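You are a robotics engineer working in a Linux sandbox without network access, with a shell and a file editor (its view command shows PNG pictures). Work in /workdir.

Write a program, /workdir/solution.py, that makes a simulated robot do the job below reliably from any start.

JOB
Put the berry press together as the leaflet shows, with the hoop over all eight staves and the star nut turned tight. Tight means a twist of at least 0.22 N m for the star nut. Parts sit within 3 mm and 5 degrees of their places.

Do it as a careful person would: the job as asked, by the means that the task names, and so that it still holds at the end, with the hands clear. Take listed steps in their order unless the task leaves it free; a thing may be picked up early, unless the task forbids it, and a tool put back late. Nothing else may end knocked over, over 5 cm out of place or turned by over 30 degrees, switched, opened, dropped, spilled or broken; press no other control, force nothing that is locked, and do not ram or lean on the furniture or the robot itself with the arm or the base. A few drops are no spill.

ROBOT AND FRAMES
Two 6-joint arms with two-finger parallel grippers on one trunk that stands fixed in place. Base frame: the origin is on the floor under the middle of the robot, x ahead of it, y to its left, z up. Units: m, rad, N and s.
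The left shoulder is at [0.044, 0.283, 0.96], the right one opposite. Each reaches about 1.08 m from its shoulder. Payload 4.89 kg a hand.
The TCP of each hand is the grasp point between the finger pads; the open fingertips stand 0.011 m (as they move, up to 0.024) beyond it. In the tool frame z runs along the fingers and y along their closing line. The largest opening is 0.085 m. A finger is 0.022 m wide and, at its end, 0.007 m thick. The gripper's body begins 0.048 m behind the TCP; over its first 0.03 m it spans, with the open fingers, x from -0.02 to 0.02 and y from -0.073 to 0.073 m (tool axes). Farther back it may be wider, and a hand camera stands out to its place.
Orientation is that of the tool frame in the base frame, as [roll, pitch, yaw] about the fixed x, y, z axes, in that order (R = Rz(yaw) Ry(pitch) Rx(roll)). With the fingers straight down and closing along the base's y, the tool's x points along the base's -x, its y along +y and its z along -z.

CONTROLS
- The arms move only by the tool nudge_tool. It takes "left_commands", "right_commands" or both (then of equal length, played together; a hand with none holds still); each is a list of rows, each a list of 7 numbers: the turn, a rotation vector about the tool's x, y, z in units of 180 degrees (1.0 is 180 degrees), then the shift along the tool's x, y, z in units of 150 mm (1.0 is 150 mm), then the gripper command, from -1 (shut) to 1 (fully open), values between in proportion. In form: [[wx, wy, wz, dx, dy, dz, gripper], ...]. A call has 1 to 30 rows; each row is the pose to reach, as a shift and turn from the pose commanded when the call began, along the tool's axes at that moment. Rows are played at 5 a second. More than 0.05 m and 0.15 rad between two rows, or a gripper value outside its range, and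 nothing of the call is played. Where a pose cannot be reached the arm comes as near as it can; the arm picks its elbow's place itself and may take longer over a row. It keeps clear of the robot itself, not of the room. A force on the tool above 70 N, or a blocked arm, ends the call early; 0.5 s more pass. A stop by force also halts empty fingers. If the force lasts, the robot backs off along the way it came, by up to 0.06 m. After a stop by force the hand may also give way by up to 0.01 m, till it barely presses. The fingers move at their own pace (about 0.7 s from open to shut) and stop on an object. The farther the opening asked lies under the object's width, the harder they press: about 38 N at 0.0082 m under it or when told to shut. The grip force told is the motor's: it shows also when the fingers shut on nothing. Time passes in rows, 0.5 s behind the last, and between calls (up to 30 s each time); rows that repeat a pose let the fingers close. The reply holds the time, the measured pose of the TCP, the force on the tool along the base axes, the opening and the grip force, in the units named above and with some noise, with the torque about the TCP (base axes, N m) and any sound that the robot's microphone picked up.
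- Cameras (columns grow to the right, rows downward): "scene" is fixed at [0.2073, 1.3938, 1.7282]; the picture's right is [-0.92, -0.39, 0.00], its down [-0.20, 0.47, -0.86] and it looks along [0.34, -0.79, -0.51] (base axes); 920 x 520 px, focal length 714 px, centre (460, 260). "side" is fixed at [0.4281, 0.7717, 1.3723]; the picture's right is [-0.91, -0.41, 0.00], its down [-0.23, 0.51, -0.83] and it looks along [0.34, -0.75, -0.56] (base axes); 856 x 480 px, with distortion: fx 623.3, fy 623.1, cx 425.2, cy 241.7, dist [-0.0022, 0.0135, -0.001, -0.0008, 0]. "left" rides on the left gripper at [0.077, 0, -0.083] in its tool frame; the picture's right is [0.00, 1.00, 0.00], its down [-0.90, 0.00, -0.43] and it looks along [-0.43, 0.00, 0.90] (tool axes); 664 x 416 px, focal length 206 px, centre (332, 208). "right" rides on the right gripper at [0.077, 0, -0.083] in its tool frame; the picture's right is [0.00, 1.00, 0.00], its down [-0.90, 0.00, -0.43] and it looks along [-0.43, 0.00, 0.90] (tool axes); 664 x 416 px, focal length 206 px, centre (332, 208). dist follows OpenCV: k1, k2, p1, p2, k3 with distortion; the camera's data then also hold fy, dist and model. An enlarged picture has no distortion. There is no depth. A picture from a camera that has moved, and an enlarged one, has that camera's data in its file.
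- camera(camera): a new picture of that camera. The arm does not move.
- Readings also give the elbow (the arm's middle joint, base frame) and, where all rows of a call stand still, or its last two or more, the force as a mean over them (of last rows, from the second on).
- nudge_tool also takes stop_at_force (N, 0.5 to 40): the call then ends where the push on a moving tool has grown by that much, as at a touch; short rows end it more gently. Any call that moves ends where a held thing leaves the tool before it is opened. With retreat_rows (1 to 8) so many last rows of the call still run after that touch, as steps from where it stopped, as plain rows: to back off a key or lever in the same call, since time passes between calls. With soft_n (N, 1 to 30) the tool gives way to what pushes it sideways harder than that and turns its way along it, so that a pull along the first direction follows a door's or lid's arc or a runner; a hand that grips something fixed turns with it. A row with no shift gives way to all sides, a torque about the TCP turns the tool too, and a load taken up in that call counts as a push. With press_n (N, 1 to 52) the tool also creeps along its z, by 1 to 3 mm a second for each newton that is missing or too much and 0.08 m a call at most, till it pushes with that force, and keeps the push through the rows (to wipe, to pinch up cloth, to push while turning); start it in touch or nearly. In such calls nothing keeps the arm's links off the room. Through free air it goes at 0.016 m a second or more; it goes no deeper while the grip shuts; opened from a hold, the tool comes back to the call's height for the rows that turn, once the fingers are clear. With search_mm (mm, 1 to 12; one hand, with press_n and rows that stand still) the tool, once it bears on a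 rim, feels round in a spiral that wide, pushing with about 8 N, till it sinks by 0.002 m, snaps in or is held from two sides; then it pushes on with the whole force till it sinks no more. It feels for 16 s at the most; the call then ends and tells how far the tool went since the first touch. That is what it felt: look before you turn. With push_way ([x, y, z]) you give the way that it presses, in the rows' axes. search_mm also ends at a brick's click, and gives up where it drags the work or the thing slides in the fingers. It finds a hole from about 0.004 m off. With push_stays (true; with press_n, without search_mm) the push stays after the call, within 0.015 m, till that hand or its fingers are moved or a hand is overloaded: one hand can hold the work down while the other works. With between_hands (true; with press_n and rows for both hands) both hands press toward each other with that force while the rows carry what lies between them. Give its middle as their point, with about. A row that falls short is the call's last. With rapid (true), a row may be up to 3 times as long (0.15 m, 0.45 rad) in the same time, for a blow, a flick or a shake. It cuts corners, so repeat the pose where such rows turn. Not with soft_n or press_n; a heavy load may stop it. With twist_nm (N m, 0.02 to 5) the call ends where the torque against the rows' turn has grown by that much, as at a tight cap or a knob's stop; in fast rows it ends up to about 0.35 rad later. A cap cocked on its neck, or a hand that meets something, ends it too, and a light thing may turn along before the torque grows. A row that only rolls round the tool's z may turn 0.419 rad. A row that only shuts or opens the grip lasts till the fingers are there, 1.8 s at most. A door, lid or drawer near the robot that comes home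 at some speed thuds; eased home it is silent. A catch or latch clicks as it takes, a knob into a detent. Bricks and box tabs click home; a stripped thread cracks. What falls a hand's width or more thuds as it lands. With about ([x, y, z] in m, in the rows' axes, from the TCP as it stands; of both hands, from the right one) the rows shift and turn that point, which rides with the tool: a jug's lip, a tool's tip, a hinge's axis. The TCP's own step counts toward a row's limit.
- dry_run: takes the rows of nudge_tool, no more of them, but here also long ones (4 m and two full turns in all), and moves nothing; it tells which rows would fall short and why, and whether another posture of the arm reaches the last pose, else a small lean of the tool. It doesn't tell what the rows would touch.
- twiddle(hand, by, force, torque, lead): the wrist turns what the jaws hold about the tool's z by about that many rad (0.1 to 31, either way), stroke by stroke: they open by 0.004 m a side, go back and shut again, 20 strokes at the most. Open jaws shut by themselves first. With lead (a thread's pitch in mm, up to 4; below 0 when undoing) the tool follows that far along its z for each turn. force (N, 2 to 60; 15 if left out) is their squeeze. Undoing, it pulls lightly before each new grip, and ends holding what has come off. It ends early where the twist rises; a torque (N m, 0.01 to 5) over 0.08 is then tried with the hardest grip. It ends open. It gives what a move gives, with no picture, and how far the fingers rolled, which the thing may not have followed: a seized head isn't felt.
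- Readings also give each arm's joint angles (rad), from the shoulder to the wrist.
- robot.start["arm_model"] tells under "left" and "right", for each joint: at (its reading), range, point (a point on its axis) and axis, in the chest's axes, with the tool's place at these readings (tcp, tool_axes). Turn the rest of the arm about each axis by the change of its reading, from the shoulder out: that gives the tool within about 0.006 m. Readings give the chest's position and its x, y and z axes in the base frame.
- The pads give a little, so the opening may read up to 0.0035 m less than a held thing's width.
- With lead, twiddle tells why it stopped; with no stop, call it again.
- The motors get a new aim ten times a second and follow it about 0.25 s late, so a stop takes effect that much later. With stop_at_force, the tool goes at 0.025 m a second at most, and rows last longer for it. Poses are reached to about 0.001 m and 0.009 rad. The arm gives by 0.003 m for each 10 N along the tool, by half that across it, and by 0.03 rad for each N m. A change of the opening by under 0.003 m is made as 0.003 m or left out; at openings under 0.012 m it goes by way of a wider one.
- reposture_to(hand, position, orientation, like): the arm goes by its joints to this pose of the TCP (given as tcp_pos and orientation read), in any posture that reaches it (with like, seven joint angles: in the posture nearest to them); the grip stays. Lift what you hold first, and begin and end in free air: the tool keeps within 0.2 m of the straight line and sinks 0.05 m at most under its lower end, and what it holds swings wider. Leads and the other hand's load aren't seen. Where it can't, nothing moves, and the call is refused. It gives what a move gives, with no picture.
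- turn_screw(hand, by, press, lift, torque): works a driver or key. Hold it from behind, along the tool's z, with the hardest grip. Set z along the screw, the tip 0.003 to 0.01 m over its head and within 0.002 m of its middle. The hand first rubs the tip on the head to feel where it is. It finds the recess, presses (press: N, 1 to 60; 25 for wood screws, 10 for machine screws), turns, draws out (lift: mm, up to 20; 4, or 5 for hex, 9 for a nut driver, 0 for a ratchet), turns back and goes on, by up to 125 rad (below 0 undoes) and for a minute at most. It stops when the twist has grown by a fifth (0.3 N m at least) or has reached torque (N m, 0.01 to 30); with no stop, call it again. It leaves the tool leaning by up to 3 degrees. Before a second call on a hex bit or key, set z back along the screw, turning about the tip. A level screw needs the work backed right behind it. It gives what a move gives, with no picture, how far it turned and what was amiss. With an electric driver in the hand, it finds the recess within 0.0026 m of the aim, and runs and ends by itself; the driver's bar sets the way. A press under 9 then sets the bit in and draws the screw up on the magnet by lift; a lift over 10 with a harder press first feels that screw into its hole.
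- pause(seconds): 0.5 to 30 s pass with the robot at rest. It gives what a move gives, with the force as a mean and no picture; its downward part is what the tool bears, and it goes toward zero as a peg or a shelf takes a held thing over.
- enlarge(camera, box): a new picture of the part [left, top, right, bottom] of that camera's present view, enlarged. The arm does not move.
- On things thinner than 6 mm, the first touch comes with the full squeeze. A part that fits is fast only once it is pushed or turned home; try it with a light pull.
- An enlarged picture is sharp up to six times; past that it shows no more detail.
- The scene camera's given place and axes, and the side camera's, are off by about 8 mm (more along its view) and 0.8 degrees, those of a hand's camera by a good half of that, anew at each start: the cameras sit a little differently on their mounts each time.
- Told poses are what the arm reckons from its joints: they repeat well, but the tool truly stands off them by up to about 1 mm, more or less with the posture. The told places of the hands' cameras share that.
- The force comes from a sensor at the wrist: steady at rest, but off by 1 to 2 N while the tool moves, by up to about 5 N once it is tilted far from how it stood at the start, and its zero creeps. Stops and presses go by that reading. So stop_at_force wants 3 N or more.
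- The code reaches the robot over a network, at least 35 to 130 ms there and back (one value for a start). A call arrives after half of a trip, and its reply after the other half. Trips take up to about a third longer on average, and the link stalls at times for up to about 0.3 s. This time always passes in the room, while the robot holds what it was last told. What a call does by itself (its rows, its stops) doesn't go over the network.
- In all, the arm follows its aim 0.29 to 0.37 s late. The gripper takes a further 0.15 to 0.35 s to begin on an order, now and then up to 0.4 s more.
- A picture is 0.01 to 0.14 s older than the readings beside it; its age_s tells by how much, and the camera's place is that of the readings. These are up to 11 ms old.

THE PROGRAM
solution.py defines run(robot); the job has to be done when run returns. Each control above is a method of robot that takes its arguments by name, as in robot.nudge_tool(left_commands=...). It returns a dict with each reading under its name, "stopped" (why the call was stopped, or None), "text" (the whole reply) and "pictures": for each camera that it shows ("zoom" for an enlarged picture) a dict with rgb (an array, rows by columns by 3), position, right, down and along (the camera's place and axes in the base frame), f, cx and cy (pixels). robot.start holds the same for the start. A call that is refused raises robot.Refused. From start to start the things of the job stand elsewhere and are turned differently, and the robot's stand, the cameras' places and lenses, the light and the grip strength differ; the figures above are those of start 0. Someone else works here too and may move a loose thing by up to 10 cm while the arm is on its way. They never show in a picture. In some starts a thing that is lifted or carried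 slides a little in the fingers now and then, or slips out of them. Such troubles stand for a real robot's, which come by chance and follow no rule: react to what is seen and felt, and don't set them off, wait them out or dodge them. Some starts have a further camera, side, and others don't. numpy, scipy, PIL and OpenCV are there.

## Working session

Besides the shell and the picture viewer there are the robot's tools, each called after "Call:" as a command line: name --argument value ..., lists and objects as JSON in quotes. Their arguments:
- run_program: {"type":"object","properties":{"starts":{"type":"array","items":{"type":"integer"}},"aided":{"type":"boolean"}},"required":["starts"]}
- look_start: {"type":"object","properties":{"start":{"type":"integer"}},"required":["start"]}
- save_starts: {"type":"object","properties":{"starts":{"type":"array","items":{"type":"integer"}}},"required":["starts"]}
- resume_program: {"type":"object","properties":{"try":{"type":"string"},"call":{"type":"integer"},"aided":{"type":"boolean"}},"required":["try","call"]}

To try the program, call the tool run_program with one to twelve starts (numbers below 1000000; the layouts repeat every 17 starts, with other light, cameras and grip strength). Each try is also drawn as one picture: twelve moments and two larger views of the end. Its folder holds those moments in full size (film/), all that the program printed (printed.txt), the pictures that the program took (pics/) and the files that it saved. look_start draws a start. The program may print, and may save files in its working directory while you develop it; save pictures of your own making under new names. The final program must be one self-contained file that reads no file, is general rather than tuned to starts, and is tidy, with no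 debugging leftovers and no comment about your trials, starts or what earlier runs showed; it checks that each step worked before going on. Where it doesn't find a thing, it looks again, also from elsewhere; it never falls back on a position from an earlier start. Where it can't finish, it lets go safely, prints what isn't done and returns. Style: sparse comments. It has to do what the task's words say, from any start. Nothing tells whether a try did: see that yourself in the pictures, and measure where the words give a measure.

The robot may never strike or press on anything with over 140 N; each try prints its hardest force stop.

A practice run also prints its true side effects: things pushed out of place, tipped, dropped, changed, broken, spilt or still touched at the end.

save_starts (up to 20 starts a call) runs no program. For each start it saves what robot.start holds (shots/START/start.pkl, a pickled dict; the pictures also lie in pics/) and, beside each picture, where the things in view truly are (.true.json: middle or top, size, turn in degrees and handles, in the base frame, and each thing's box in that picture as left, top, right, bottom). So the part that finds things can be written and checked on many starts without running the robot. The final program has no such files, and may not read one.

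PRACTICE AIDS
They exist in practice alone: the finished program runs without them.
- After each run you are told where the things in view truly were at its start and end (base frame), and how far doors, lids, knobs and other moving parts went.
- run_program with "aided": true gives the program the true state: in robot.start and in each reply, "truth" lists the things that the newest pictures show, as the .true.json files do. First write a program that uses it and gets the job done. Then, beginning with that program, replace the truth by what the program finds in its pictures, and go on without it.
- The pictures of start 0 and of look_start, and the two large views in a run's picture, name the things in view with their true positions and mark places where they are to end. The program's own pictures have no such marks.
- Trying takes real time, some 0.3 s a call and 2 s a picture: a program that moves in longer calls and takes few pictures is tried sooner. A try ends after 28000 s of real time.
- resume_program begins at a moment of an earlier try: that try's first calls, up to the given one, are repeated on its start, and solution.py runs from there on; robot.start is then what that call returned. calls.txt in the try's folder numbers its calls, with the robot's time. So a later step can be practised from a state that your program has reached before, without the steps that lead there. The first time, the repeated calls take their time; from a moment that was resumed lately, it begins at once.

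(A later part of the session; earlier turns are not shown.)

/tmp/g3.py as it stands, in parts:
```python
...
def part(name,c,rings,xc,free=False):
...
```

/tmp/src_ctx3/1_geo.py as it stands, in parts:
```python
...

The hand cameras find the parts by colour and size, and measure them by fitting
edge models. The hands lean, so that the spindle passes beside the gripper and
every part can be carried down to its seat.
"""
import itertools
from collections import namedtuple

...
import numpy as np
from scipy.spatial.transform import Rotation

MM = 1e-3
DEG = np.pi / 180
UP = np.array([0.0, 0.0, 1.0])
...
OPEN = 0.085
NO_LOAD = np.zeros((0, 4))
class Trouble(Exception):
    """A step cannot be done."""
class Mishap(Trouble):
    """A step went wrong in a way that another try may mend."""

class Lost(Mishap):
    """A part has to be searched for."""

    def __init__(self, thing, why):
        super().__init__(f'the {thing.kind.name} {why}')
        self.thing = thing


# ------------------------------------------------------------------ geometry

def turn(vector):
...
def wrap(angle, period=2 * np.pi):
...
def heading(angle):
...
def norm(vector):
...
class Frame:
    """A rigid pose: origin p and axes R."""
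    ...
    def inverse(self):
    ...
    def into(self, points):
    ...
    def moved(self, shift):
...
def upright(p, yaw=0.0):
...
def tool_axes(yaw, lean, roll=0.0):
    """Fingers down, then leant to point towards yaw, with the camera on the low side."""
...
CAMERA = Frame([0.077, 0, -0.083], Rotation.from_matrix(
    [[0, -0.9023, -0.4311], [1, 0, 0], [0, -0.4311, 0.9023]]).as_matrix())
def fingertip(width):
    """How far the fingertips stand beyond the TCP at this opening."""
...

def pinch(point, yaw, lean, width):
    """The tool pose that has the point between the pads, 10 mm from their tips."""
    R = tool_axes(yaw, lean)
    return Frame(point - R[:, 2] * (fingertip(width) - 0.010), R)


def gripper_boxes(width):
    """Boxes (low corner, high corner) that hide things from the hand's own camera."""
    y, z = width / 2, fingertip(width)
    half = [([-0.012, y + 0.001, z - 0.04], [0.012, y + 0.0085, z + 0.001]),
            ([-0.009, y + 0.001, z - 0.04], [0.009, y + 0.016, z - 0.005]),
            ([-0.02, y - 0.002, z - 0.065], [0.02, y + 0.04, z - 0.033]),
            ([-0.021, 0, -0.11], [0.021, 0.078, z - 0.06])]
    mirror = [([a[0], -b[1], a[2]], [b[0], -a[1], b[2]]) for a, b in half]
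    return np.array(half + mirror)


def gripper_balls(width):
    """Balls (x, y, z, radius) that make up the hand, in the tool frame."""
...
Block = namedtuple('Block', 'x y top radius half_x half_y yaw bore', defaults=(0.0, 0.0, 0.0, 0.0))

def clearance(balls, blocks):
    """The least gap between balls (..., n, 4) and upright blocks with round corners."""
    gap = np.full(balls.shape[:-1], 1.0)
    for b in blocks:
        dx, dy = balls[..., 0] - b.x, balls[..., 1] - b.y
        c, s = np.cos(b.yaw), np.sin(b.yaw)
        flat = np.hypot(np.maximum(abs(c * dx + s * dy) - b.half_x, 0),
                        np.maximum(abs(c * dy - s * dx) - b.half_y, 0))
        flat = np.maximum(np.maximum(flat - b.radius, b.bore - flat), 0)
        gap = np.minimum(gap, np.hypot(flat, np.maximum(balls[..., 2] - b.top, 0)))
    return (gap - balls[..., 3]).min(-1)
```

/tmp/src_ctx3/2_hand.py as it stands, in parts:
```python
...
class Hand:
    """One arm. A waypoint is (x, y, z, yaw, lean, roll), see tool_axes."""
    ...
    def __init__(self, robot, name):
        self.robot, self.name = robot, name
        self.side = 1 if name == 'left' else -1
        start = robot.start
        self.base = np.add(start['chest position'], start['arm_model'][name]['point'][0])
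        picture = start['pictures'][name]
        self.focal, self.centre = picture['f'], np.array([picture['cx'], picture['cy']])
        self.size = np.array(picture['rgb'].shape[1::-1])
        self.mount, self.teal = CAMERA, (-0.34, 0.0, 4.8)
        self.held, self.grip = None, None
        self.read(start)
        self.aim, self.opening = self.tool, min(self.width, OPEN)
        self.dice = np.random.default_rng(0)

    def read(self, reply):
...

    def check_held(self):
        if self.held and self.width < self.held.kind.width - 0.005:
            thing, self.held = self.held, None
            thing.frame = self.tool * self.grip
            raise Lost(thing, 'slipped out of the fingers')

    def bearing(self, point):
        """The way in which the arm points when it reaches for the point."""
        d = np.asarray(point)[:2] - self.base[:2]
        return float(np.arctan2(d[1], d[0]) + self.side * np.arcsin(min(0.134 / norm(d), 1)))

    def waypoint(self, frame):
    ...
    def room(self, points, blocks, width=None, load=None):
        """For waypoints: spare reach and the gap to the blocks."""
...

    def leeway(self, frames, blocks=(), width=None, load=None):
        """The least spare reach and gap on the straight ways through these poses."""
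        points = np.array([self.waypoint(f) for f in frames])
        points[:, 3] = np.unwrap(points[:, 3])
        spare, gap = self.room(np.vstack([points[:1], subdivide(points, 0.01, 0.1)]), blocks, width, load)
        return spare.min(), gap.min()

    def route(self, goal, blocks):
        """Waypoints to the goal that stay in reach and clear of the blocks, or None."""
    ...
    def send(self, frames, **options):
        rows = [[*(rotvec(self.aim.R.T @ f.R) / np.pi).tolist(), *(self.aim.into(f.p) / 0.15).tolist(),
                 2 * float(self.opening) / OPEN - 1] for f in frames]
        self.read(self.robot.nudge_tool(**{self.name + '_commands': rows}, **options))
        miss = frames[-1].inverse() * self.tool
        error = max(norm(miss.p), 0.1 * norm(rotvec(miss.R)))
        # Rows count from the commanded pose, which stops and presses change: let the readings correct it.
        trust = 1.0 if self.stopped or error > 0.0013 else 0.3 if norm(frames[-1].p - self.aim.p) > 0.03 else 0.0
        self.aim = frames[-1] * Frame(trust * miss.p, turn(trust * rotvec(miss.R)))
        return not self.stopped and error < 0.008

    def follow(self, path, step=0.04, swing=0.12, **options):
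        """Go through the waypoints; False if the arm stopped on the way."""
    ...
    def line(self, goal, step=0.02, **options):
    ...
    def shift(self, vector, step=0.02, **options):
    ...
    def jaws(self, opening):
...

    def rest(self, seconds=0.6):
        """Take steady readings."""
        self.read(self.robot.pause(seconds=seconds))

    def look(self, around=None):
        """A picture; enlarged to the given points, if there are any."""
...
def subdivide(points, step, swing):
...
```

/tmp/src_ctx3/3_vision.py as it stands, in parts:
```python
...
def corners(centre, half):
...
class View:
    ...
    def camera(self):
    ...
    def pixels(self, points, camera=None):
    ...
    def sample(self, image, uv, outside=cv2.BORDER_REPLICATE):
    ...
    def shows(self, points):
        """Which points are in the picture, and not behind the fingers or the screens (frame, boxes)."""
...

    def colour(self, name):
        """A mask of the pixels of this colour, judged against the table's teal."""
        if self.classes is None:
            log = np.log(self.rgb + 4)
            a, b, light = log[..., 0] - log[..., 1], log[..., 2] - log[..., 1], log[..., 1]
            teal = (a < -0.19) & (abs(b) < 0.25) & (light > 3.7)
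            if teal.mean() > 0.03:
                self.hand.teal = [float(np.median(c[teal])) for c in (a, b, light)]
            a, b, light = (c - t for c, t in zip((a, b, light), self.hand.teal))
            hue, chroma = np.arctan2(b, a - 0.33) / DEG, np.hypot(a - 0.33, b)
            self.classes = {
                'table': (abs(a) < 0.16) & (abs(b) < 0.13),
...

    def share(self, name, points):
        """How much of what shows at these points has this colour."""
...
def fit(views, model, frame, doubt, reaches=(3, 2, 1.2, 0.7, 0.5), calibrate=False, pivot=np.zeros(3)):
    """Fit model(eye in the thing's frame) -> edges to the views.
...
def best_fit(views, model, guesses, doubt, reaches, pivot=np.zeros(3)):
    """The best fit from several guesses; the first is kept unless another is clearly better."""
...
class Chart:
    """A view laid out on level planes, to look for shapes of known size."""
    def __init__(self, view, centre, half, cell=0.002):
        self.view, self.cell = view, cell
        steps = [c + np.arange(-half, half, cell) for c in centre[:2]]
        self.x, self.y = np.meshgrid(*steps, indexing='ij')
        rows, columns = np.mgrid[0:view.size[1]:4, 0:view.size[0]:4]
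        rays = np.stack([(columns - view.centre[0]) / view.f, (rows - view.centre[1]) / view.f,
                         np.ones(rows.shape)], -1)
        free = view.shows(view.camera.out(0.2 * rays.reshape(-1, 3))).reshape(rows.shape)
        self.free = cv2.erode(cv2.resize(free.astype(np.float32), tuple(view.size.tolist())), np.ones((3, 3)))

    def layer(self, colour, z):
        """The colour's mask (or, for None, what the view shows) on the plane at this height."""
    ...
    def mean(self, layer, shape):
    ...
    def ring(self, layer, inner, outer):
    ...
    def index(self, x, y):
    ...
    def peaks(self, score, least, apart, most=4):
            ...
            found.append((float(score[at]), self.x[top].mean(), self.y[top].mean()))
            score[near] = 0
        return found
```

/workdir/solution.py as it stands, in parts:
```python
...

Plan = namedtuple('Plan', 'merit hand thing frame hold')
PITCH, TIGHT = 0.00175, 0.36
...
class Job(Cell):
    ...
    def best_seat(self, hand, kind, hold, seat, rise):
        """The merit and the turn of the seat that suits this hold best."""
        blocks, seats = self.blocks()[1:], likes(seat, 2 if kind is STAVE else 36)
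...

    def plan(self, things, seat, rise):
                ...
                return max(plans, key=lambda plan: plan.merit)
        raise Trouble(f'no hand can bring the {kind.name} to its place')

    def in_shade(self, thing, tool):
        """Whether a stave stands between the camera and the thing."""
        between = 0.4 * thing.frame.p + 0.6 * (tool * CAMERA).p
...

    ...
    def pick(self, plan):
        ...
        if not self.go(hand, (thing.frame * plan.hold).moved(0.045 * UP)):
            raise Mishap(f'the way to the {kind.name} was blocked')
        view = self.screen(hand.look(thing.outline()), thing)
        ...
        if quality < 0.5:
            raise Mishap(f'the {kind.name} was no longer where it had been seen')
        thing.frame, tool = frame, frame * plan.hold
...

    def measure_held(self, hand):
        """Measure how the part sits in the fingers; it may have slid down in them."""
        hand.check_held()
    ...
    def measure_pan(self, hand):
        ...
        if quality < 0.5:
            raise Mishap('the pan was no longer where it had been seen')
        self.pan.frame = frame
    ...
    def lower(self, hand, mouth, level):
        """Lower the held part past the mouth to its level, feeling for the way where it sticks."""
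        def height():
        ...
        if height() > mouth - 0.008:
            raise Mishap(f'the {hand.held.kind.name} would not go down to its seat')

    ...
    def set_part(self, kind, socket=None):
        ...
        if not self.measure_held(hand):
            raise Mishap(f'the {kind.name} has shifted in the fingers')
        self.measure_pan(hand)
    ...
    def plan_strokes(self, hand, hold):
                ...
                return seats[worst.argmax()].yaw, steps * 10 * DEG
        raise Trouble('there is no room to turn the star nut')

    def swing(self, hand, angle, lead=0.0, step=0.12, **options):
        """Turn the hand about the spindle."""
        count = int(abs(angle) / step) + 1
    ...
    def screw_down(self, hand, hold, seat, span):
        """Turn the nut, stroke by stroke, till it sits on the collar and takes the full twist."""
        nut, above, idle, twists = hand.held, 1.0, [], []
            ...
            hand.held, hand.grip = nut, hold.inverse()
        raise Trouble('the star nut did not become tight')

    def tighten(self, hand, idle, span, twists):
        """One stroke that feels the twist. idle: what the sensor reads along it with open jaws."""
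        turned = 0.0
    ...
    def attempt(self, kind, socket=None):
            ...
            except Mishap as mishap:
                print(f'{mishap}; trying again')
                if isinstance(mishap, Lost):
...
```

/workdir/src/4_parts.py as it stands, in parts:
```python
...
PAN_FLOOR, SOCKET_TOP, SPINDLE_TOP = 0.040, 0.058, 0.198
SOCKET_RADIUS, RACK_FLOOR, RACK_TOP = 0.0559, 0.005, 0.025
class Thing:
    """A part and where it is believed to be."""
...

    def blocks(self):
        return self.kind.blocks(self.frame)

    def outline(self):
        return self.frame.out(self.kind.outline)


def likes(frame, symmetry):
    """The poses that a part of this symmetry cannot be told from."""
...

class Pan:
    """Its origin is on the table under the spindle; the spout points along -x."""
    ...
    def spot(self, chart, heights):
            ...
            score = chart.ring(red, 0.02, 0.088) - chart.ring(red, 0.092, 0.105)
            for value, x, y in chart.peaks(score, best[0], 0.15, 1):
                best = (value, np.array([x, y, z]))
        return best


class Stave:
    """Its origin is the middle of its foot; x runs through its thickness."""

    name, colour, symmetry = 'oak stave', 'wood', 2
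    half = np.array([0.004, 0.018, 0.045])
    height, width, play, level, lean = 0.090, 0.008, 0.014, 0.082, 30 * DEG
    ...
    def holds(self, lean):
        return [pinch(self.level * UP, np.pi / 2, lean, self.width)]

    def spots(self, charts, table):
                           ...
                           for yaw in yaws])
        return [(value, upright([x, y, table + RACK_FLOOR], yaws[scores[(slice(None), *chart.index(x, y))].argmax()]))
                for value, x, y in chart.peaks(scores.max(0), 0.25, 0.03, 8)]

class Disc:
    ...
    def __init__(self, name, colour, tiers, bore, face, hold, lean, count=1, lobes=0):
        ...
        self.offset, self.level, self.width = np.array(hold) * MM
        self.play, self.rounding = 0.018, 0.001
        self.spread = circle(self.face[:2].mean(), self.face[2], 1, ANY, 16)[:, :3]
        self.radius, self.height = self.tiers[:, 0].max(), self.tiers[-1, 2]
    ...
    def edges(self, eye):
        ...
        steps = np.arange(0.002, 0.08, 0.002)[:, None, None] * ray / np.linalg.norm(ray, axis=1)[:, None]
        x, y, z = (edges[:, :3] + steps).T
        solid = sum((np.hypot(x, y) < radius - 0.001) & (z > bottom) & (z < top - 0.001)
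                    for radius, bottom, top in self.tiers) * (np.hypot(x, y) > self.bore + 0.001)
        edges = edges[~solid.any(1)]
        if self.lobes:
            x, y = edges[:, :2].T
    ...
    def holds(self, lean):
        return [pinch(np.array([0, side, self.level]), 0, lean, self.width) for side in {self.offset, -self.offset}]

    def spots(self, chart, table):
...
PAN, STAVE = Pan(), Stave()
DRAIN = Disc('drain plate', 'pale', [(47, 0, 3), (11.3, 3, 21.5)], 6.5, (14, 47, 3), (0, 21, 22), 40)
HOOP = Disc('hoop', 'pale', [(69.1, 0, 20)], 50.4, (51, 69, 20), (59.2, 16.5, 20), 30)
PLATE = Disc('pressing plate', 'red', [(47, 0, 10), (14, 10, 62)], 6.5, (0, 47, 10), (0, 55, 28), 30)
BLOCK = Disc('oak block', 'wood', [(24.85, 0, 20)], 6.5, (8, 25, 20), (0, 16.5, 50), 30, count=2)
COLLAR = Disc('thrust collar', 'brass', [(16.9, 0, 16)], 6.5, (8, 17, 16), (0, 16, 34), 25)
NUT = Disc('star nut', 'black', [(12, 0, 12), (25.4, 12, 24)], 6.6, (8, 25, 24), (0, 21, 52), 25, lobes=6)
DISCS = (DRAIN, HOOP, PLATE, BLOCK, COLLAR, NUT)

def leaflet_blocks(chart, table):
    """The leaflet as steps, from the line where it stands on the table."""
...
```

```bash
cd /workdir && python3 - <<'EOF'
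def sub(p, *pairs):
    s=open(p).read()
    for a,b in pairs:
        assert s.count(a)==1, (p,a,s.count(a))
        s=s.replace(a,b)
    open(p,'w').write(s)

sub('src/1_geo.py',
('''The hand cameras find the parts by colour and size, and measure them by fitting
edge models. The hands lean, so that the spindle passes beside the gripper and
every part can be carried down to its seat.
''','''The hand cameras find the parts by colour and size, and measure them by fitting
edge models. The hands lean, so that the spindle passes beside the gripper and
every part can be carried down to its seat. A part that was moved or has slipped
is searched for in any pose, stood up again if need be, and fetched anew.
'''),
('from scipy.spatial','from scipy.ndimage import gaussian_filter\nfrom scipy.spatial'),
('''class Lost(Mishap):
    """A part has to be searched for."""

    def __init__(self, thing, why):
        super().__init__(f'the {thing.kind.name} {why}')
        self.thing = thing


''',''),
('''def pinch(point, yaw, lean, width):
    """The tool pose that has the point between the pads, 10 mm from their tips."""
    R = tool_axes(yaw, lean)
''','''def pinch(point, R, width):
    """The tool pose that has the point between the pads, 10 mm from their tips."""
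'''),
('''def gripper_boxes(width):''','''def pads(width):
    """For each pad, points just inside what it pinches."""
    y, z = max(width / 2 - 0.0015, 0), fingertip(width)
    return np.array([[(x, side * y, z - d) for x in np.linspace(-0.009, 0.009, 5) for d in (0.002, 0.007, 0.012, 0.017)]
                     for side in (-1, 1)])


def gripper_boxes(width):'''),
)

sub('src/2_hand.py',
('self.held, self.grip = None, None','self.held, self.grip, self.span = None, None, 0.0'),
('''    def check_held(self):
        if self.held and self.width < self.held.kind.width - 0.005:
            thing, self.held = self.held, None
            thing.frame = self.tool * self.grip
            raise Lost(thing, 'slipped out of the fingers')

''',''),
('''        return not self.stopped and error < 0.008
''','''        if self.held:
            self.held.frame = self.tool * self.grip
            if self.width < self.span / 2:
                thing, self.held = self.held, None
                raise Mishap(f'the {thing.kind.name} slipped out of the fingers')
        return not self.stopped and error < 0.008
'''),
('''    def rest(self, seconds=0.6):
        """Take steady readings."""
        self.read(self.robot.pause(seconds=seconds))
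''','''    def grasp(self, thing, hold, width):
        """Shut the fingers, which stand at about this pose in the part's frame, and centre it."""
        self.jaws(0)
        if abs(self.width - width) > 0.005 or self.width < 0.001:
            raise Mishap(f'the fingers missed the {thing.kind.name}')
        seen, centred = self.tool.inverse() * thing.frame, hold.inverse()
        self.held, self.span = thing, self.width
        self.grip = Frame([seen.p[0], centred.p[1], seen.p[2]], centred.R)

    def release(self):
        self.held = None
        self.jaws(self.width + 0.008)
'''),
('''    def leeway(self, frames, blocks=(), width=None, load=None):
        """The least spare reach and gap on the straight ways through these poses."""
        points = np.array([self.waypoint(f) for f in frames])
        points[:, 3] = np.unwrap(points[:, 3])
        spare, gap = self.room(np.vstack([points[:1], subdivide(points, 0.01, 0.1)]), blocks, width, load)
        return spare.min(), gap.min()
''','''    def merits(self, tools, ways, blocks, width):
        """How well each pose can be reached and left by its straight way; below 0 if it won't do."""
        points = np.array([self.waypoint(tool) for tool in tools])
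        steps = np.linspace(0, 1, int(np.linalg.norm(ways, axis=-1).max() / 0.01) + 2)[:, None, None]
        passed = np.tile(points, (len(steps), 1, 1))
        passed[..., :3] += steps * ways
        spare, gap = (values.reshape(len(steps), -1).min(0)
                      for values in self.room(passed.reshape(-1, 6), blocks, width, NO_LOAD))
        twist = abs(wrap(points[:, 3] - [self.bearing(point) for point in points]))
        merit = 2 + np.minimum(spare, 0.03) / 0.03 + 2 * np.minimum(gap, 0.02) / 0.02 - 0.4 * twist
        return np.where((spare > 0.003) & (gap > 0.001) & (abs(points[:, 4]) < 75 * DEG), merit, -1.0)
'''),
('d = np.asarray(point)[:2] - self.base[:2]','d = point[:2] - self.base[:2]'),
)

sub('src/3_vision.py',
('''    def colour(self, name):''','''    def rays(self):
        """The directions through every fourth pixel."""
        rows, columns = np.mgrid[2:self.size[1]:4, 2:self.size[0]:4]
        rays = np.stack([columns - self.centre[0], rows - self.centre[1], np.full(rows.shape, self.f)], -1)
        return (rays / np.linalg.norm(rays, axis=-1, keepdims=True)) @ self.camera.R.T

    def full_size(self, coarse):
        return cv2.resize(coarse.astype(np.float32), tuple(self.size.tolist()))

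    def unhidden(self):
        """A mask of the pixels that the fingers leave free."""
        rays = self.rays()
        free = self.shows(self.camera.p + 0.25 * rays.reshape(-1, 3)).reshape(rays.shape[:2])
        return cv2.erode(self.full_size(free), np.ones((3, 3)))

    def colour(self, name):'''),
('''        self.view, self.cell = view, cell
''','''        self.view, self.cell, self.free = view, cell, view.unhidden()
'''),
('''        rows, columns = np.mgrid[0:view.size[1]:4, 0:view.size[0]:4]
        rays = np.stack([(columns - view.centre[0]) / view.f, (rows - view.centre[1]) / view.f,
                         np.ones(rows.shape)], -1)
        free = view.shows(view.camera.out(0.2 * rays.reshape(-1, 3))).reshape(rows.shape)
        self.free = cv2.erode(cv2.resize(free.astype(np.float32), tuple(view.size.tolist())), np.ones((3, 3)))
''',''),
('''            score[near] = 0
        return found
''','''            score[near] = 0
        return found


class Evidence:
    """What views show of a part's colour that the known things do not account for."""

    def __init__(self, views, kind, table, blocks, alike):
        """blocks: all the known things; alike: those among them of the part's colour."""
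        self.kind, self.table, self.maps = kind, table, []
        self.middle, self.skin = kind.height / 2 * UP, kind.skin()
        for view in views:
            rays = view.rays()
            depth = np.full(rays.shape[:2] + (1,), 0.05)
            for _ in range(25):
                ends = np.concatenate([view.camera.p + depth * rays, 0 * depth], -1)[..., None, :]
                gap = clearance(ends, [level_block(table), *blocks])
                depth += gap[..., None]
            known, same = (view.full_size(cv2.dilate(np.float32(clearance(ends, group) < gap + 0.001), None))
                           for group in (blocks, alike))
            own, bare = view.colour(kind.colour), view.colour('table')
            counted, surely_bare = known.copy(), cv2.findNonZero(cv2.erode(bare, None, iterations=2))
            if surely_bare is not None:
                cv2.fillConvexPoly(counted, cv2.convexHull(surely_bare), 1)
            value = own * (1 - 0.95 * same) - (1 - own) * np.maximum(bare, 0.7 * known)
            value = cv2.GaussianBlur(value * counted * view.unhidden(), (0, 0), 0.004 * view.f)
            self.maps.append((view, value, view.full_size(depth)))

    def at(self, points):
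        """For each view: the evidence at the points, and the directions to its camera."""
        for view, value, depth in self.maps:
            uv, ray = view.pixels(points), view.camera.p - points
            far = np.linalg.norm(ray, axis=-1)
            in_front = far < view.sample(depth, uv) + 0.006
            yield view.sample(value, uv, cv2.BORDER_CONSTANT) * in_front, ray / far[..., None]

    def spots(self, centre, half):
        """The likeliest places above the table, the best first."""
        steps = np.arange(-half, half, 0.006)
        grid = np.stack(np.meshgrid(centre[0] + steps, centre[1] + steps,
                                    self.table + np.arange(0.003, 0.22, 0.006)), -1)
        values = [value for value, _ in self.at(grid.reshape(len(steps), -1, 3))]
        volume = (np.mean(values, 0) + np.min(values, 0)).clip(0).reshape(grid.shape[:3])
        volume, found = gaussian_filter(volume, 2.5, mode='nearest'), []
        while len(found) < 3 and volume.max() > 0.1:
            found.append(grid.reshape(-1, 3)[volume.argmax()])
            volume[np.linalg.norm(grid - found[-1], axis=-1) < 0.08] = 0
        return found

    def support(self, middles, axes):
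        """How far the views bear out the part in these poses; about 1 if it shows in full."""
        points = np.einsum('nij,mj->nmi', axes, self.skin[:, :3] - self.middle) + middles[:, None]
        normals = np.einsum('nij,mj->nmi', axes, self.skin[:, 3:])
        area = np.mean([(value * (normals * ray).sum(-1).clip(0)).sum(1) for value, ray in self.at(points)], 0)
        low = points[..., 2].min(1) - self.table
        return 4 * area / np.linalg.norm(self.skin[:, 3:], axis=1).sum() + np.minimum(50 * low, -0.5 * low)

    def poses(self, spot, count=4000):
        """The best supported poses near the spot, by a random search that narrows down."""
        dice = np.random.default_rng(0)
        middles = spot + dice.normal(0, 0.012 + 0.4 * abs(self.skin[:, :3] - self.middle).max(), (count, 3))
        axes, tries = Rotation.from_quat(dice.normal(0, 1, (count, 4))).as_matrix(), 1
        for keep, spread in zip((300, 200, 120, 80, 60, 40, 30, 30, 12), (10, 7, 5, 4, 3, 2, 1.5, 1, 0)):
            score = self.support(middles, axes)
            best = score.reshape(-1, tries).argmax(1) + np.arange(0, len(score), tries)
            best, tries = best[np.argsort(-score[best])[:keep]], count // keep
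            noise = dice.normal(0, spread * MM, (keep * tries, 6))
            noise[::tries] = 0
            middles = middles[best].repeat(tries, 0) + noise[:, :3]
            axes = turn(noise[:, 3:] / 0.025) @ axes[best].repeat(tries, 0)
        return [Frame(p - R @ self.middle, R) for p, R in zip(middles[::tries], axes[::tries])]

    def measure(self, guesses):
        """Fit the edges from each guess: the best pose, or None if it does not convince."""
        doubt = [0.003] * 3 + [0.1, 0.1, 0.1 * (self.kind.symmetry < 36)]
        frames, qualities = zip(*(fit([view for view, *_ in self.maps], self.kind.edges, guess, doubt,
                                      (4, 2.5, 1.5, 1, 0.7), pivot=self.middle) for guess in guesses))
        scores = qualities + self.support(np.array([frame.out(self.middle) for frame in frames]),
                                          np.array([frame.R for frame in frames]))
        best = scores.argmax()
        return frames[best] if qualities[best] > 0.4 and scores[best] > 0.75 else None
'''),
)
sub('src/1_geo.py',
('''def clearance(balls, blocks):''','''def level_block(top):
    return Block(0.0, 0.0, top, 9.0)


def clearance(balls, blocks):'''))

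sub('src/4_parts.py',
('''    def blocks(self):
        return self.kind.blocks(self.frame)
''','''    def blocks(self):
        if self.frame.tilt < 5 * DEG:
            return self.kind.blocks(self.frame)
        return [Block(x, y, z + radius, radius)
                for (x, y, z), radius in zip(self.frame.out(self.kind.balls[:, :3]), self.kind.balls[:, 3])]
'''),
('''class Pan:''','''def flipped(frame, kind):
    return frame * Frame(kind.height * UP, np.diag([1, -1, -1]))


class Pan:'''),
("name, colour, symmetry = 'oak stave', 'wood', 2","name, colour, symmetry, reversible = 'oak stave', 'wood', 2, True"),
("return [pinch(self.level * UP, np.pi / 2, lean, self.width)]",
'''return [pinch(self.level * UP, tool_axes(np.pi / 2, lean), self.width)]

    def pinches(self):
        """All the ways to pinch it: point, closing line, width."""
        return [(z * UP, sign * np.eye(3)[k], 2 * self.half[k])
                for z in (0.012, 0.045, 0.078) for k in (0, 1) for sign in (-1, 1)]

    def contains(self, points):
        return (abs(points - self.half * UP) < self.half).all(-1)'''),
("        self.play, self.rounding = 0.018, 0.001\n","        self.play, self.rounding, self.reversible = 0.018, 0.001, len(tiers) == 1 and not self.offset\n"),
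('''        x, y, z = (edges[:, :3] + steps).T
        solid = sum((np.hypot(x, y) < radius - 0.001) & (z > bottom) & (z < top - 0.001)
                    for radius, bottom, top in self.tiers) * (np.hypot(x, y) > self.bore + 0.001)
        edges = edges[~solid.any(1)]
''','''        edges = edges[~self.contains(edges[:, :3] + steps, 0.001).any(0)]
'''),
('''        return [pinch(np.array([0, side, self.level]), 0, lean, self.width) for side in {self.offset, -self.offset}]
''','''        return [pinch(np.array([0, side, self.level]), tool_axes(0, lean), self.width)
                for side in {self.offset, -self.offset}]

    def pinches(self):
        """All the ways to pinch it: point, closing line, width."""
        found = []
        for (radius, bottom, top), k in itertools.product(self.tiers, range(12)):
            out, level = heading(k * 30 * DEG), (bottom + top) / 2 * UP
            if radius < 0.03:
                found.append((level, out, 2 * radius))
            else:
                found += [(level + (radius - 0.01) * out, sign * UP, top - bottom) for sign in (-1, 1)]
            if self.offset:
                found += [(level + self.offset * out, sign * out, self.width) for sign in (-1, 1)]
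        return found

    def contains(self, points, inset=0.0):
        away, z = np.hypot(points[..., 0], points[..., 1]), points[..., 2]
        return (away > self.bore + inset) & np.any([(away < radius - inset) & (z > bottom) & (z < top - inset)
                                                    for radius, bottom, top in self.tiers], 0)
'''),
)
EOF
cat > src/5_cell.py <<'EOF'
# ------------------------------------------------------------------ the workplace

class Cell:
    """What is known of the table, and the ways to look at it."""

    def __init__(self, robot):
        self.hands = [Hand(robot, 'left'), Hand(robot, 'right')]
        self.pan, self.things, self.fixtures, self.spaces = None, [], [], []
        self.floor = 0.0

    @property
    def table(self):
        return self.pan.frame.p[2]

    def obstacles(self, *without):
        without += tuple(hand.held for hand in self.hands)
        return self.fixtures + [b for thing in self.things if thing not in without for b in thing.blocks()]

    def blocks(self, *without):
        """The obstacles, and the level that the hands keep above."""
        return [level_block(self.floor), *self.obstacles(*without)]

    def loose(self, kind):
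        return [thing for thing in self.things if thing.kind is kind and not thing.seated]

    def seated(self, kind):
        return [thing for thing in self.things if thing.kind is kind and thing.seated]

    def nearest_first(self, point):
        return sorted(self.hands, key=lambda hand: norm(hand.base - point))

    # -------------------------------------------------------------- free moves

    def travel(self, hand, goal):
        """Move through free air; False if there is no way."""
        path = hand.route(goal, self.blocks())
        if path is not None and not hand.follow(path):
            raise Mishap(f'the {hand.name} arm stopped on its way')
        return path is not None

    def park(self, hand):
        place = hand.base + [0.36, 0.14 * hand.side, 0.16]
        return norm(hand.aim.p - place) < 0.01 or self.travel(
            hand, Frame(place, tool_axes(hand.bearing(place), 10 * DEG)))

    def go(self, hand, goal):
        for other in self.hands:
            if other is not hand and not self.park(other):
                raise Mishap(f'the {other.name} hand cannot get out of the way')
        return self.travel(hand, goal)

    def vantage(self, hand, target, side=0.0, slant=20.0, distance=0.3):
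        """Aim the camera at the target, from as near to this side, slant and distance as it can."""
        grid = np.array(list(itertools.product(range(-5, 6), range(-2, 8), range(-1, 4))))
        yaw = hand.bearing(target) + (side + 15 * grid[:, 0]) * DEG
        tilt = (slant + 5 * grid[:, 1]) * DEG
        ray = np.c_[np.sin(tilt) * np.cos(yaw), np.sin(tilt) * np.sin(yaw), -np.cos(tilt)]
        axes = tool_axes(yaw, tilt - 8 * DEG)
        places = target - (distance + 0.03 * grid[:, 2:]) * ray - axes @ CAMERA.p
        spare, gap = hand.room(np.c_[places, yaw, tilt - 8 * DEG, 0 * yaw], self.blocks())
        usable = [k for k in np.argsort((grid ** 2).sum(1)) if spare[k] > 0.01 and gap[k] > 0.03]
        return any(self.go(hand, Frame(places[k], axes[k])) for k in usable[:3])

    def views_of(self, target, slant, distance, around=None):
        """Pictures of the target from three sides, all by one hand."""
        for hand in self.nearest_first(target):
            views = [hand.look(around) for side in (55, 0, -60) if self.vantage(hand, target, side, slant, distance)]
            if len(views) > 1:
                return views
        return []

    def screen(self, view, thing):
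        """Tell the view which other parts may hide this one."""
        view.screens = [(other.frame, other.kind.boxes) for other in self.things
                        if other not in (thing, self.pan) and norm(other.frame.p - thing.frame.p) < 0.25]
        return view

    # -------------------------------------------------------------- the first look round

    def survey(self):
        self.pan = Thing(PAN, self.find_pan())
        self.things, self.fixtures, self.spaces, overviews = [self.pan], [], [], []
        for hand in self.hands:
            if not self.vantage(hand, self.pan.frame.p + [-0.08, 0.17 * hand.side, 0], 10 * hand.side, 25, 0.48):
                raise Mishap(f'the {hand.name} hand cannot look over the table')
            overviews.append(hand.look())
            if not self.fixtures:
                self.fixtures = leaflet_blocks(Chart(overviews[-1], self.pan.frame.p + [0.15, 0, 0], 0.5, 0.005),
                                               self.table)
            self.floor = self.table + 0.1
            self.calibrate(hand)
            if not self.loose(STAVE):
                self.find_staves(overviews[-1])
        if not self.loose(STAVE):
            raise Mishap('the eight staves were not found')
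        self.floor = self.table
        for view in overviews:
            chart = self.scan(view, self.pan.frame.p + [0, 0.25 * view.hand.side, 0], 0.36)
            bare = chart.ring(chart.layer('table', self.table), 0, 0.075)[::15, ::15] > 0.98
            self.spaces += list(zip(chart.x[::15, ::15][bare], chart.y[::15, ::15][bare]))

    def find_pan(self):
        for hand, ahead in itertools.product(self.hands, (0.45, 0.35, 0.6)):
            place = hand.base + [ahead, -0.08 * hand.side, 0.18]
            if not self.go(hand, Frame(place, tool_axes(-0.3 * hand.side, 20 * DEG))):
                continue
            score, spot = PAN.spot(Chart(hand.look(), [0.7, 0], 0.5, 0.005), np.arange(0.55, 0.95, 0.01))
            if score < 0.5:
                continue
            self.floor = spot[2] + SPINDLE_TOP
            if not self.vantage(hand, spot + SOCKET_TOP * UP, slant=10, distance=0.33):
                continue
            chart = Chart(hand.look(), spot, 0.2)
            score, spot = PAN.spot(chart, spot[2] + np.arange(-0.06, 0.061, 0.005))
            if score < 0.6:
                continue
            offsets = chart.x - spot[0] + 1j * (chart.y - spot[1])
            spout = (chart.layer('red', spot[2] + 0.05) * offsets)[abs(abs(offsets) - 0.106) < 0.006].sum()
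            frame = upright(spot, np.angle(-spout))
            frame, quality = PAN.measure([hand.look(frame.out(PAN.outline))], frame, 0.02)
            if quality > 0.65:
                return frame
        raise Mishap('the press pan was not found')

    def calibrate(self, hand):
        """Measure the pan and the camera's mount together."""
        stands = ((0, -70, 40, 0.22), (0.11, 0, 10, 0.25), (0, 0, 50, 0.2), (-0.11, 0, 10, 0.25), (0, 70, 40, 0.22))
        views = [hand.look(self.pan.outline()) for aside, *stand in stands
                 if self.vantage(hand, self.pan.frame.p + [0, aside, SOCKET_TOP], *stand)]
        if len(views) > 2:
            frame, _ = fit(views, lambda eye: PAN.rim, self.pan.frame, [0.01] * 3 + [0] * 3, (12, 6, 3, 1.5), True)
            frame, quality = fit(views, PAN.edges, frame, [0.01] * 3 + [0, 0, 0.05], (2, 1.2, 0.7, 0.5), True)
            if quality > 0.75:
                self.pan.frame = frame
                return
        hand.mount = CAMERA
        raise Mishap(f'the {hand.name} camera could not be calibrated')

    def find_staves(self, overview):
        chart = Chart(overview, self.pan.frame.p, 0.45, 0.005)
        wood = chart.ring(chart.layer('wood', self.table + 0.06), 0, 0.09)
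        for _, x, y in chart.peaks(wood * chart.ring(chart.layer('table', self.table), 0.14, 0.18), 0.01, 0.15, 2):
            centre = np.array([x, y, self.table + 0.05])
            views = self.views_of(centre, 20, 0.3, corners(centre, [0.11, 0.09, 0.045]))
            spots = STAVE.spots([Chart(view, centre, 0.16) for view in views], self.table) if views else []
            if len(spots) == 8:
                staves = [Thing(STAVE, frame) for frame in spots]
                self.things += staves
                for stave in staves:
                    stave.frame, _ = fit([self.screen(view, stave) for view in views], STAVE.above_rack,
                                         stave.frame, [0.003, 0.003, 0.0003, 0, 0, 0.1])
                self.fixtures += rack_blocks([stave.frame for stave in staves])
                return

    def scan(self, view, centre, half):
        """Bring the places of the round parts that stand on the table up to date with this view."""
        chart, taken = Chart(view, centre, half), self.fixtures + self.pan.blocks()
        for kind in DISCS:
            seen = [Thing(kind, frame, score) for score, frame in kind.spots(chart, self.table)
                    if clearance(np.array([[*frame.p, 0.8 * kind.radius]]), taken) > 0]
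            for old in self.loose(kind):
                again = [new for new in seen if norm(new.frame.p - old.frame.p) < kind.radius]
                covered = abs(old.frame.p - centre)[:2].max() < half - kind.radius
                if again or (covered and view.share('table', old.frame.out(kind.spread)) > 0.8):
                    self.things.remove(old)
            self.things += seen
            for surplus in sorted(self.loose(kind), key=lambda t: -t.score)[kind.count - len(self.seated(kind)):]:
                self.things.remove(surplus)
        return chart

    # -------------------------------------------------------------- finding things again

    def locate(self, thing):
        """Measure a round part from above; None if there is none of its kind near its place."""
        kind, centre = thing.kind, thing.frame.p
        hand = next((hand for hand in self.nearest_first(centre) if self.vantage(hand, centre, 0, 20, 0.27)), None)
        if hand is None:
            return None
        self.scan(hand.look(), centre, 0.2)
        thing = min(self.loose(kind), key=lambda t: norm(t.frame.p - centre), default=None)
        if thing is None or norm(thing.frame.p - centre) > 0.06:
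            return None
        view = self.screen(hand.look(thing.outline()), thing)
        thing.frame, quality = best_fit([view], kind.edges, likes(thing.frame, 4 * kind.lobes)[:4] or [thing.frame],
                                        [0.005, 0.005, 0.0003, 0, 0, 0.02 * kind.lobes], (6, 3, 2, 1.2, 0.7))
        return thing if quality > 0.45 else None

    def evidence(self, views, kind):
        alike = [block for thing in self.things if thing.kind.colour == kind.colour for block in thing.blocks()]
        if kind.colour in ('pale', 'black'):
            alike += self.fixtures
        return Evidence(views, kind, self.table, self.obstacles(), alike)

    def search(self, kind, near, seat):
        """Find one more part of this kind, which may lie in any pose."""
        sweep = [self.pan.frame.p + [x, y, 0] for x in (-0.05, 0.2) for y in (0, 0.35, -0.35)]
        for centre in [np.r_[near[:2], self.table], *sorted(sweep, key=lambda place: norm(place - near))]:
            spots = self.evidence(wide, kind).spots(centre, 0.3) if (wide := self.views_of(centre, 25, 0.42)) else []
            for spot in spots + [seat.out(kind.height / 2 * UP)] * (norm(centre[:2] - seat.p[:2]) < 0.15):
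                thing = Thing(kind, Frame(spot))
                views = self.views_of(spot, 25, 0.28, corners(spot, [0.09, 0.09, 0.05]))
                if not views:
                    continue
                evidence = self.evidence(views, kind)
                guesses = [pose for place in evidence.spots(spot, 0.08)[:1] for pose in evidence.poses(place)]
                for view in views:
                    self.screen(view, thing)
                frame = evidence.measure([*guesses, seat])
                if frame:
                    thing.frame = flipped(frame, kind) if kind.reversible and frame.tilt > np.pi / 2 else frame
                    self.things.append(thing)
                    return thing
        raise Trouble(f'the {kind.name} was not found')

    def shift_pan(self, frame):
        change = frame * self.pan.frame.inverse()
        for thing in self.things:
            if thing is self.pan or thing.seated:
                thing.frame = change * thing.frame

    def check_pan(self):
        """Measure the pan anew, in case it was nudged or moved."""
        self.floor = self.table + SPINDLE_TOP
        top = self.pan.frame.out(SOCKET_TOP * UP)
        views = [self.screen(view, self.pan) for view in self.views_of(top, 35, 0.36, corners(top, [0.11, 0.11, 0]))]
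        frame, quality = PAN.measure(views, self.pan.frame, 0.0005) if views else (None, 0)
        self.shift_pan(frame if quality > 0.55 else self.find_pan())
        self.floor = self.table


EOF
python3 - <<'EOF'
def sub(p, *pairs):
    s=open(p).read()
    for a,b in pairs:
        assert s.count(a)==1, (p,a,s.count(a))
        s=s.replace(a,b)
    open(p,'w').write(s)
sub('/workdir/src/4_parts.py',
('''            for value, x, y in chart.peaks(score, best[0], 0.15, 1):
                best = (value, np.array([x, y, z]))
        return best
''','''            for value, x, y in chart.peaks(score, best[0], 0.15, 1):
                best = (value, np.array([x, y, z]))
        return best

    def measure(self, views, frame, height_doubt):
        """Fit the pan from a rough pose."""
        frame, _ = fit(views, lambda eye: self.rim, frame, [0.01, 0.01, height_doubt, 0, 0, 0], (10, 6, 3, 1.5))
        guesses = [upright(frame.p, frame.yaw + k * 5 * DEG) for k in sorted(range(-4, 5), key=abs)]
        return best_fit(views, self.edges, guesses, [0.002] * 3 + [0, 0, 0.05], (2, 1.2, 0.7))
'''),
('''        return [(value, upright([x, y, table + RACK_FLOOR], yaws[scores[(slice(None), *chart.index(x, y))].argmax()]))
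                for value, x, y in chart.peaks(scores.max(0), 0.25, 0.03, 8)]''',
'''        return [upright([x, y, table + RACK_FLOOR], yaws[scores.argmax(0)[chart.index(x, y)]])
                for _, x, y in chart.peaks(scores.max(0), 0.25, 0.03, 8)]'''),
('''def leaflet_blocks(chart, table):''','''def rack_blocks(staves):
    """The rack's base and pockets, from the poses of the staves in it."""
    base = upright(np.mean([stave.p for stave in staves], 0), staves[0].yaw)
    half_x, half_y, _ = abs(base.into([stave.p for stave in staves])).max(0) + 0.028
    return [Block(*base.p, 0, half_x, half_y, base.yaw)] + [
        Block(*stave.p[:2], stave.p[2] + RACK_TOP - RACK_FLOOR, 0.005, 0.004, 0.018, stave.yaw) for stave in staves]


def leaflet_blocks(chart, table):'''))
EOF
cat > src/6_job.py <<'EOF'
# ------------------------------------------------------------------ handling

Plan = namedtuple('Plan', 'merit hand thing frame hold')


class Bench(Cell):
    """Picking parts up, lowering them and putting them down."""

    def best_seat(self, hand, kind, hold, seat, rise):
        """The merit and the turn of the seat that suits this hold best."""
        seats = likes(seat, 2 if kind is STAVE else 36)
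        merits = hand.merits([turned * hold for turned in seats], rise * UP, self.obstacles(), kind.width + 0.008)
        return merits.max(), seats[merits.argmax()]

    def plan(self, things, seat, rise):
        """The hand, upright part and hold that suit both the picking and the placing, or None."""
        kind = things[0].kind
        for extra in (0, 5, 10):
            plans = []
            for hand, hold in itertools.product(self.hands, kind.holds(kind.lean + extra * DEG)):
                placing = self.best_seat(hand, kind, hold, seat, rise)[0]
                for thing in (thing for thing in things if placing > 0 and thing.frame.tilt < 10 * DEG):
                    frames = likes(thing.frame, kind.symmetry)
                    merits = hand.merits([frame * hold for frame in frames], 0.06 * UP, self.obstacles(thing),
                                         kind.width + kind.play)
                    plans += [Plan(picking + placing - 3 * abs(frame.p[1] - hand.base[1])
                                   - self.in_shade(thing, frame * hold), hand, thing, frame, hold)
                              for picking, frame in zip(merits, frames) if picking > 0]
            if plans:
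                return max(plans, key=lambda plan: plan.merit)
        return None

    def in_shade(self, thing, tool):
        """Whether a stave stands between the camera and the thing."""
        between = 0.4 * thing.frame.p + 0.6 * (tool * CAMERA).p
        return any(norm((other.frame.p - between)[:2]) < 0.02 for other in self.loose(STAVE) if other is not thing)

    def pick(self, plan):
        hand, thing, kind = plan.hand, plan.thing, plan.thing.kind
        thing.frame = plan.frame
        hand.opening = min(kind.width + kind.play, OPEN)
        if not self.go(hand, (thing.frame * plan.hold).moved(0.045 * UP)):
            raise Mishap(f'the way to the {kind.name} was blocked')
        view = self.screen(hand.look(thing.outline()), thing)
        if kind is STAVE:
            frame, quality = fit([view], kind.above_rack, thing.frame, [0.002, 0.0003, 0.0005, 0, 0, 0.005])
        else:
            frame, quality = fit([view], kind.edges, thing.frame, [0.002, 0.002, 0.0005, 0, 0, 0.01 * kind.lobes])
        if quality < 0.5:
            raise Mishap(f'the {kind.name} was no longer where it had been seen')
        thing.frame = frame
        self.take(hand, thing, plan.hold, kind.width, UP)

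    def take(self, hand, thing, hold, width, way):
        """Come to the hold from this direction, grasp the part and lift it."""
        tool = thing.frame * hold
        if not (hand.line(tool.moved(0.025 * way)) and hand.line(tool, 0.005, stop_at_force=8)):
            raise Mishap(f'the fingers met something on their way to the {thing.kind.name}')
        hand.grasp(thing, hold, width)
        self.lift(hand)

    def lift(self, hand):
        """Raise the held part straight up, and off the spindle if it is on it."""
        low = hand.held.outline()[:, 2].min() - self.table
        threaded = norm(self.pan.frame.into(hand.held.frame.p)[:2]) < 0.03
        hand.shift(max(0.03, threaded * (SPINDLE_TOP + 0.012 - low)) * UP, 0.01)

    def measure_held(self, hand):
        """Measure how the part sits in the fingers; it may have slid down in them."""
        thing, kind = hand.held, hand.held.kind
        view = self.screen(hand.look(thing.outline()), thing)
        if kind is STAVE:
            doubt = [0.001, 0.001, 0.002, 0.01, 0.01, 0.003]
        else:
            doubt = [0.002, 0.001, 0.002, 0.01, 0.03, 0.02 * kind.lobes]
        guesses = [thing.frame.moved(-slide * MM * UP) for slide in (0, 2.5, -2.5, 5, 7.5, 10)]
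        frame, quality = best_fit([view], kind.edges, guesses, doubt, (2, 1.2, 0.7, 0.5), hand.grip.inverse().p)
        if quality > 0.5:
            thing.frame, hand.grip = frame, hand.tool.inverse() * frame
        return quality > 0.5

    def measure_pan(self, hand):
        view = self.screen(hand.look(self.pan.outline()), self.pan)
        frame, _ = fit([view], lambda eye: PAN.rim, self.pan.frame, [0.002, 0.002, 0.0005, 0, 0, 0], (4, 2, 1))
        frame, quality = fit([view], PAN.edges, frame, [0.001] * 3 + [0, 0, 0.005], (1.2, 0.7, 0.5))
        if quality < 0.5:
            raise Mishap('the pan was no longer where it had been seen')
        self.shift_pan(frame)

    def lower(self, hand, mouth, level):
        """Lower the held part past the mouth to its level, feeling for the way where it sticks."""
        def height():
            return hand.held.frame.p[2] - self.table

        stages = [(mouth + 0.003, 0.005), (max(mouth - 0.01, level + 0.002), 0.0015),
                  (level + 0.004, 0.005), (level - 0.003, 0.001)]
        for search in (2, 3, 4, 0):
            for goal, step in stages:
                if height() > goal + 0.002 and not hand.shift((goal - height()) * UP, step, stop_at_force=7):
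                    break
            if height() > level + 0.0025:
                self.measure_held(hand)
            if height() < level + 0.0025:
                return
            if search:
                hand.send([hand.aim] * 3, press_n=8, search_mm=search, push_way=(-UP @ hand.aim.R).tolist())
        if height() > mouth - 0.008:
            raise Mishap(f'the {hand.held.kind.name} would not go down to its seat')

    # -------------------------------------------------------------- parts that lie awkwardly

    def any_holds(self, thing):
        """Holds from above on a part in any pose: (the part's frame, hold, width, points of contact)."""
        kind, found = thing.kind, []
        skin = kind.skin()[:, :3]
        frames = [thing.frame, flipped(thing.frame, kind)] if kind.reversible else [thing.frame]
        for frame, (point, closing, width) in itertools.product(frames, kind.pinches()):
            up, across = UP @ frame.R, np.cross(closing, heading(0) if closing[2] else UP)
            balls = gripper_balls(width + 0.014)
            for angle in np.arange(0, 360, 15) * DEG:
                along = turn(angle * closing) @ across
                if along @ up > -0.45:
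                    continue
                for rise in np.arange(0, 0.0125, 0.002):
                    hold = pinch(point + rise * (up - (up @ closing) * closing),
                                 np.c_[np.cross(closing, along), closing, along], width)
                    contact = kind.contains(hold.out(pads(width))).sum(1).min()
                    if contact > 1 and (cdist(hold.out(balls[:, :3]), skin) > balls[:, 3:] + 0.001).all():
                        found.append((frame, hold, width, contact))
        return found

    def standing_room(self, hand, thing, hold, width):
        """The most upright pose on a free piece of the table in which a part so held can be let go."""
        spaces = np.array([(x, y, self.table, 0) for x, y in self.spaces]).reshape(-1, 1, 4)
        spaces = spaces[clearance(spaces, self.obstacles(thing)) > 0.1, 0, :3]
        spaces = sorted(spaces, key=lambda p: norm(p - hand.base - [0.6, 0, 0]) + norm(p - self.pan.frame.p) / 2)[:18:3]
        axis = np.cross(hold.R[:, 2], -UP) + 1e-6 * hold.R[:, 1]
        skin = thing.kind.skin()[:, :3]
        for tilt in np.arange(0, 181, 10) * DEG if spaces else ():
            R = turn(tilt * axis / norm(axis))
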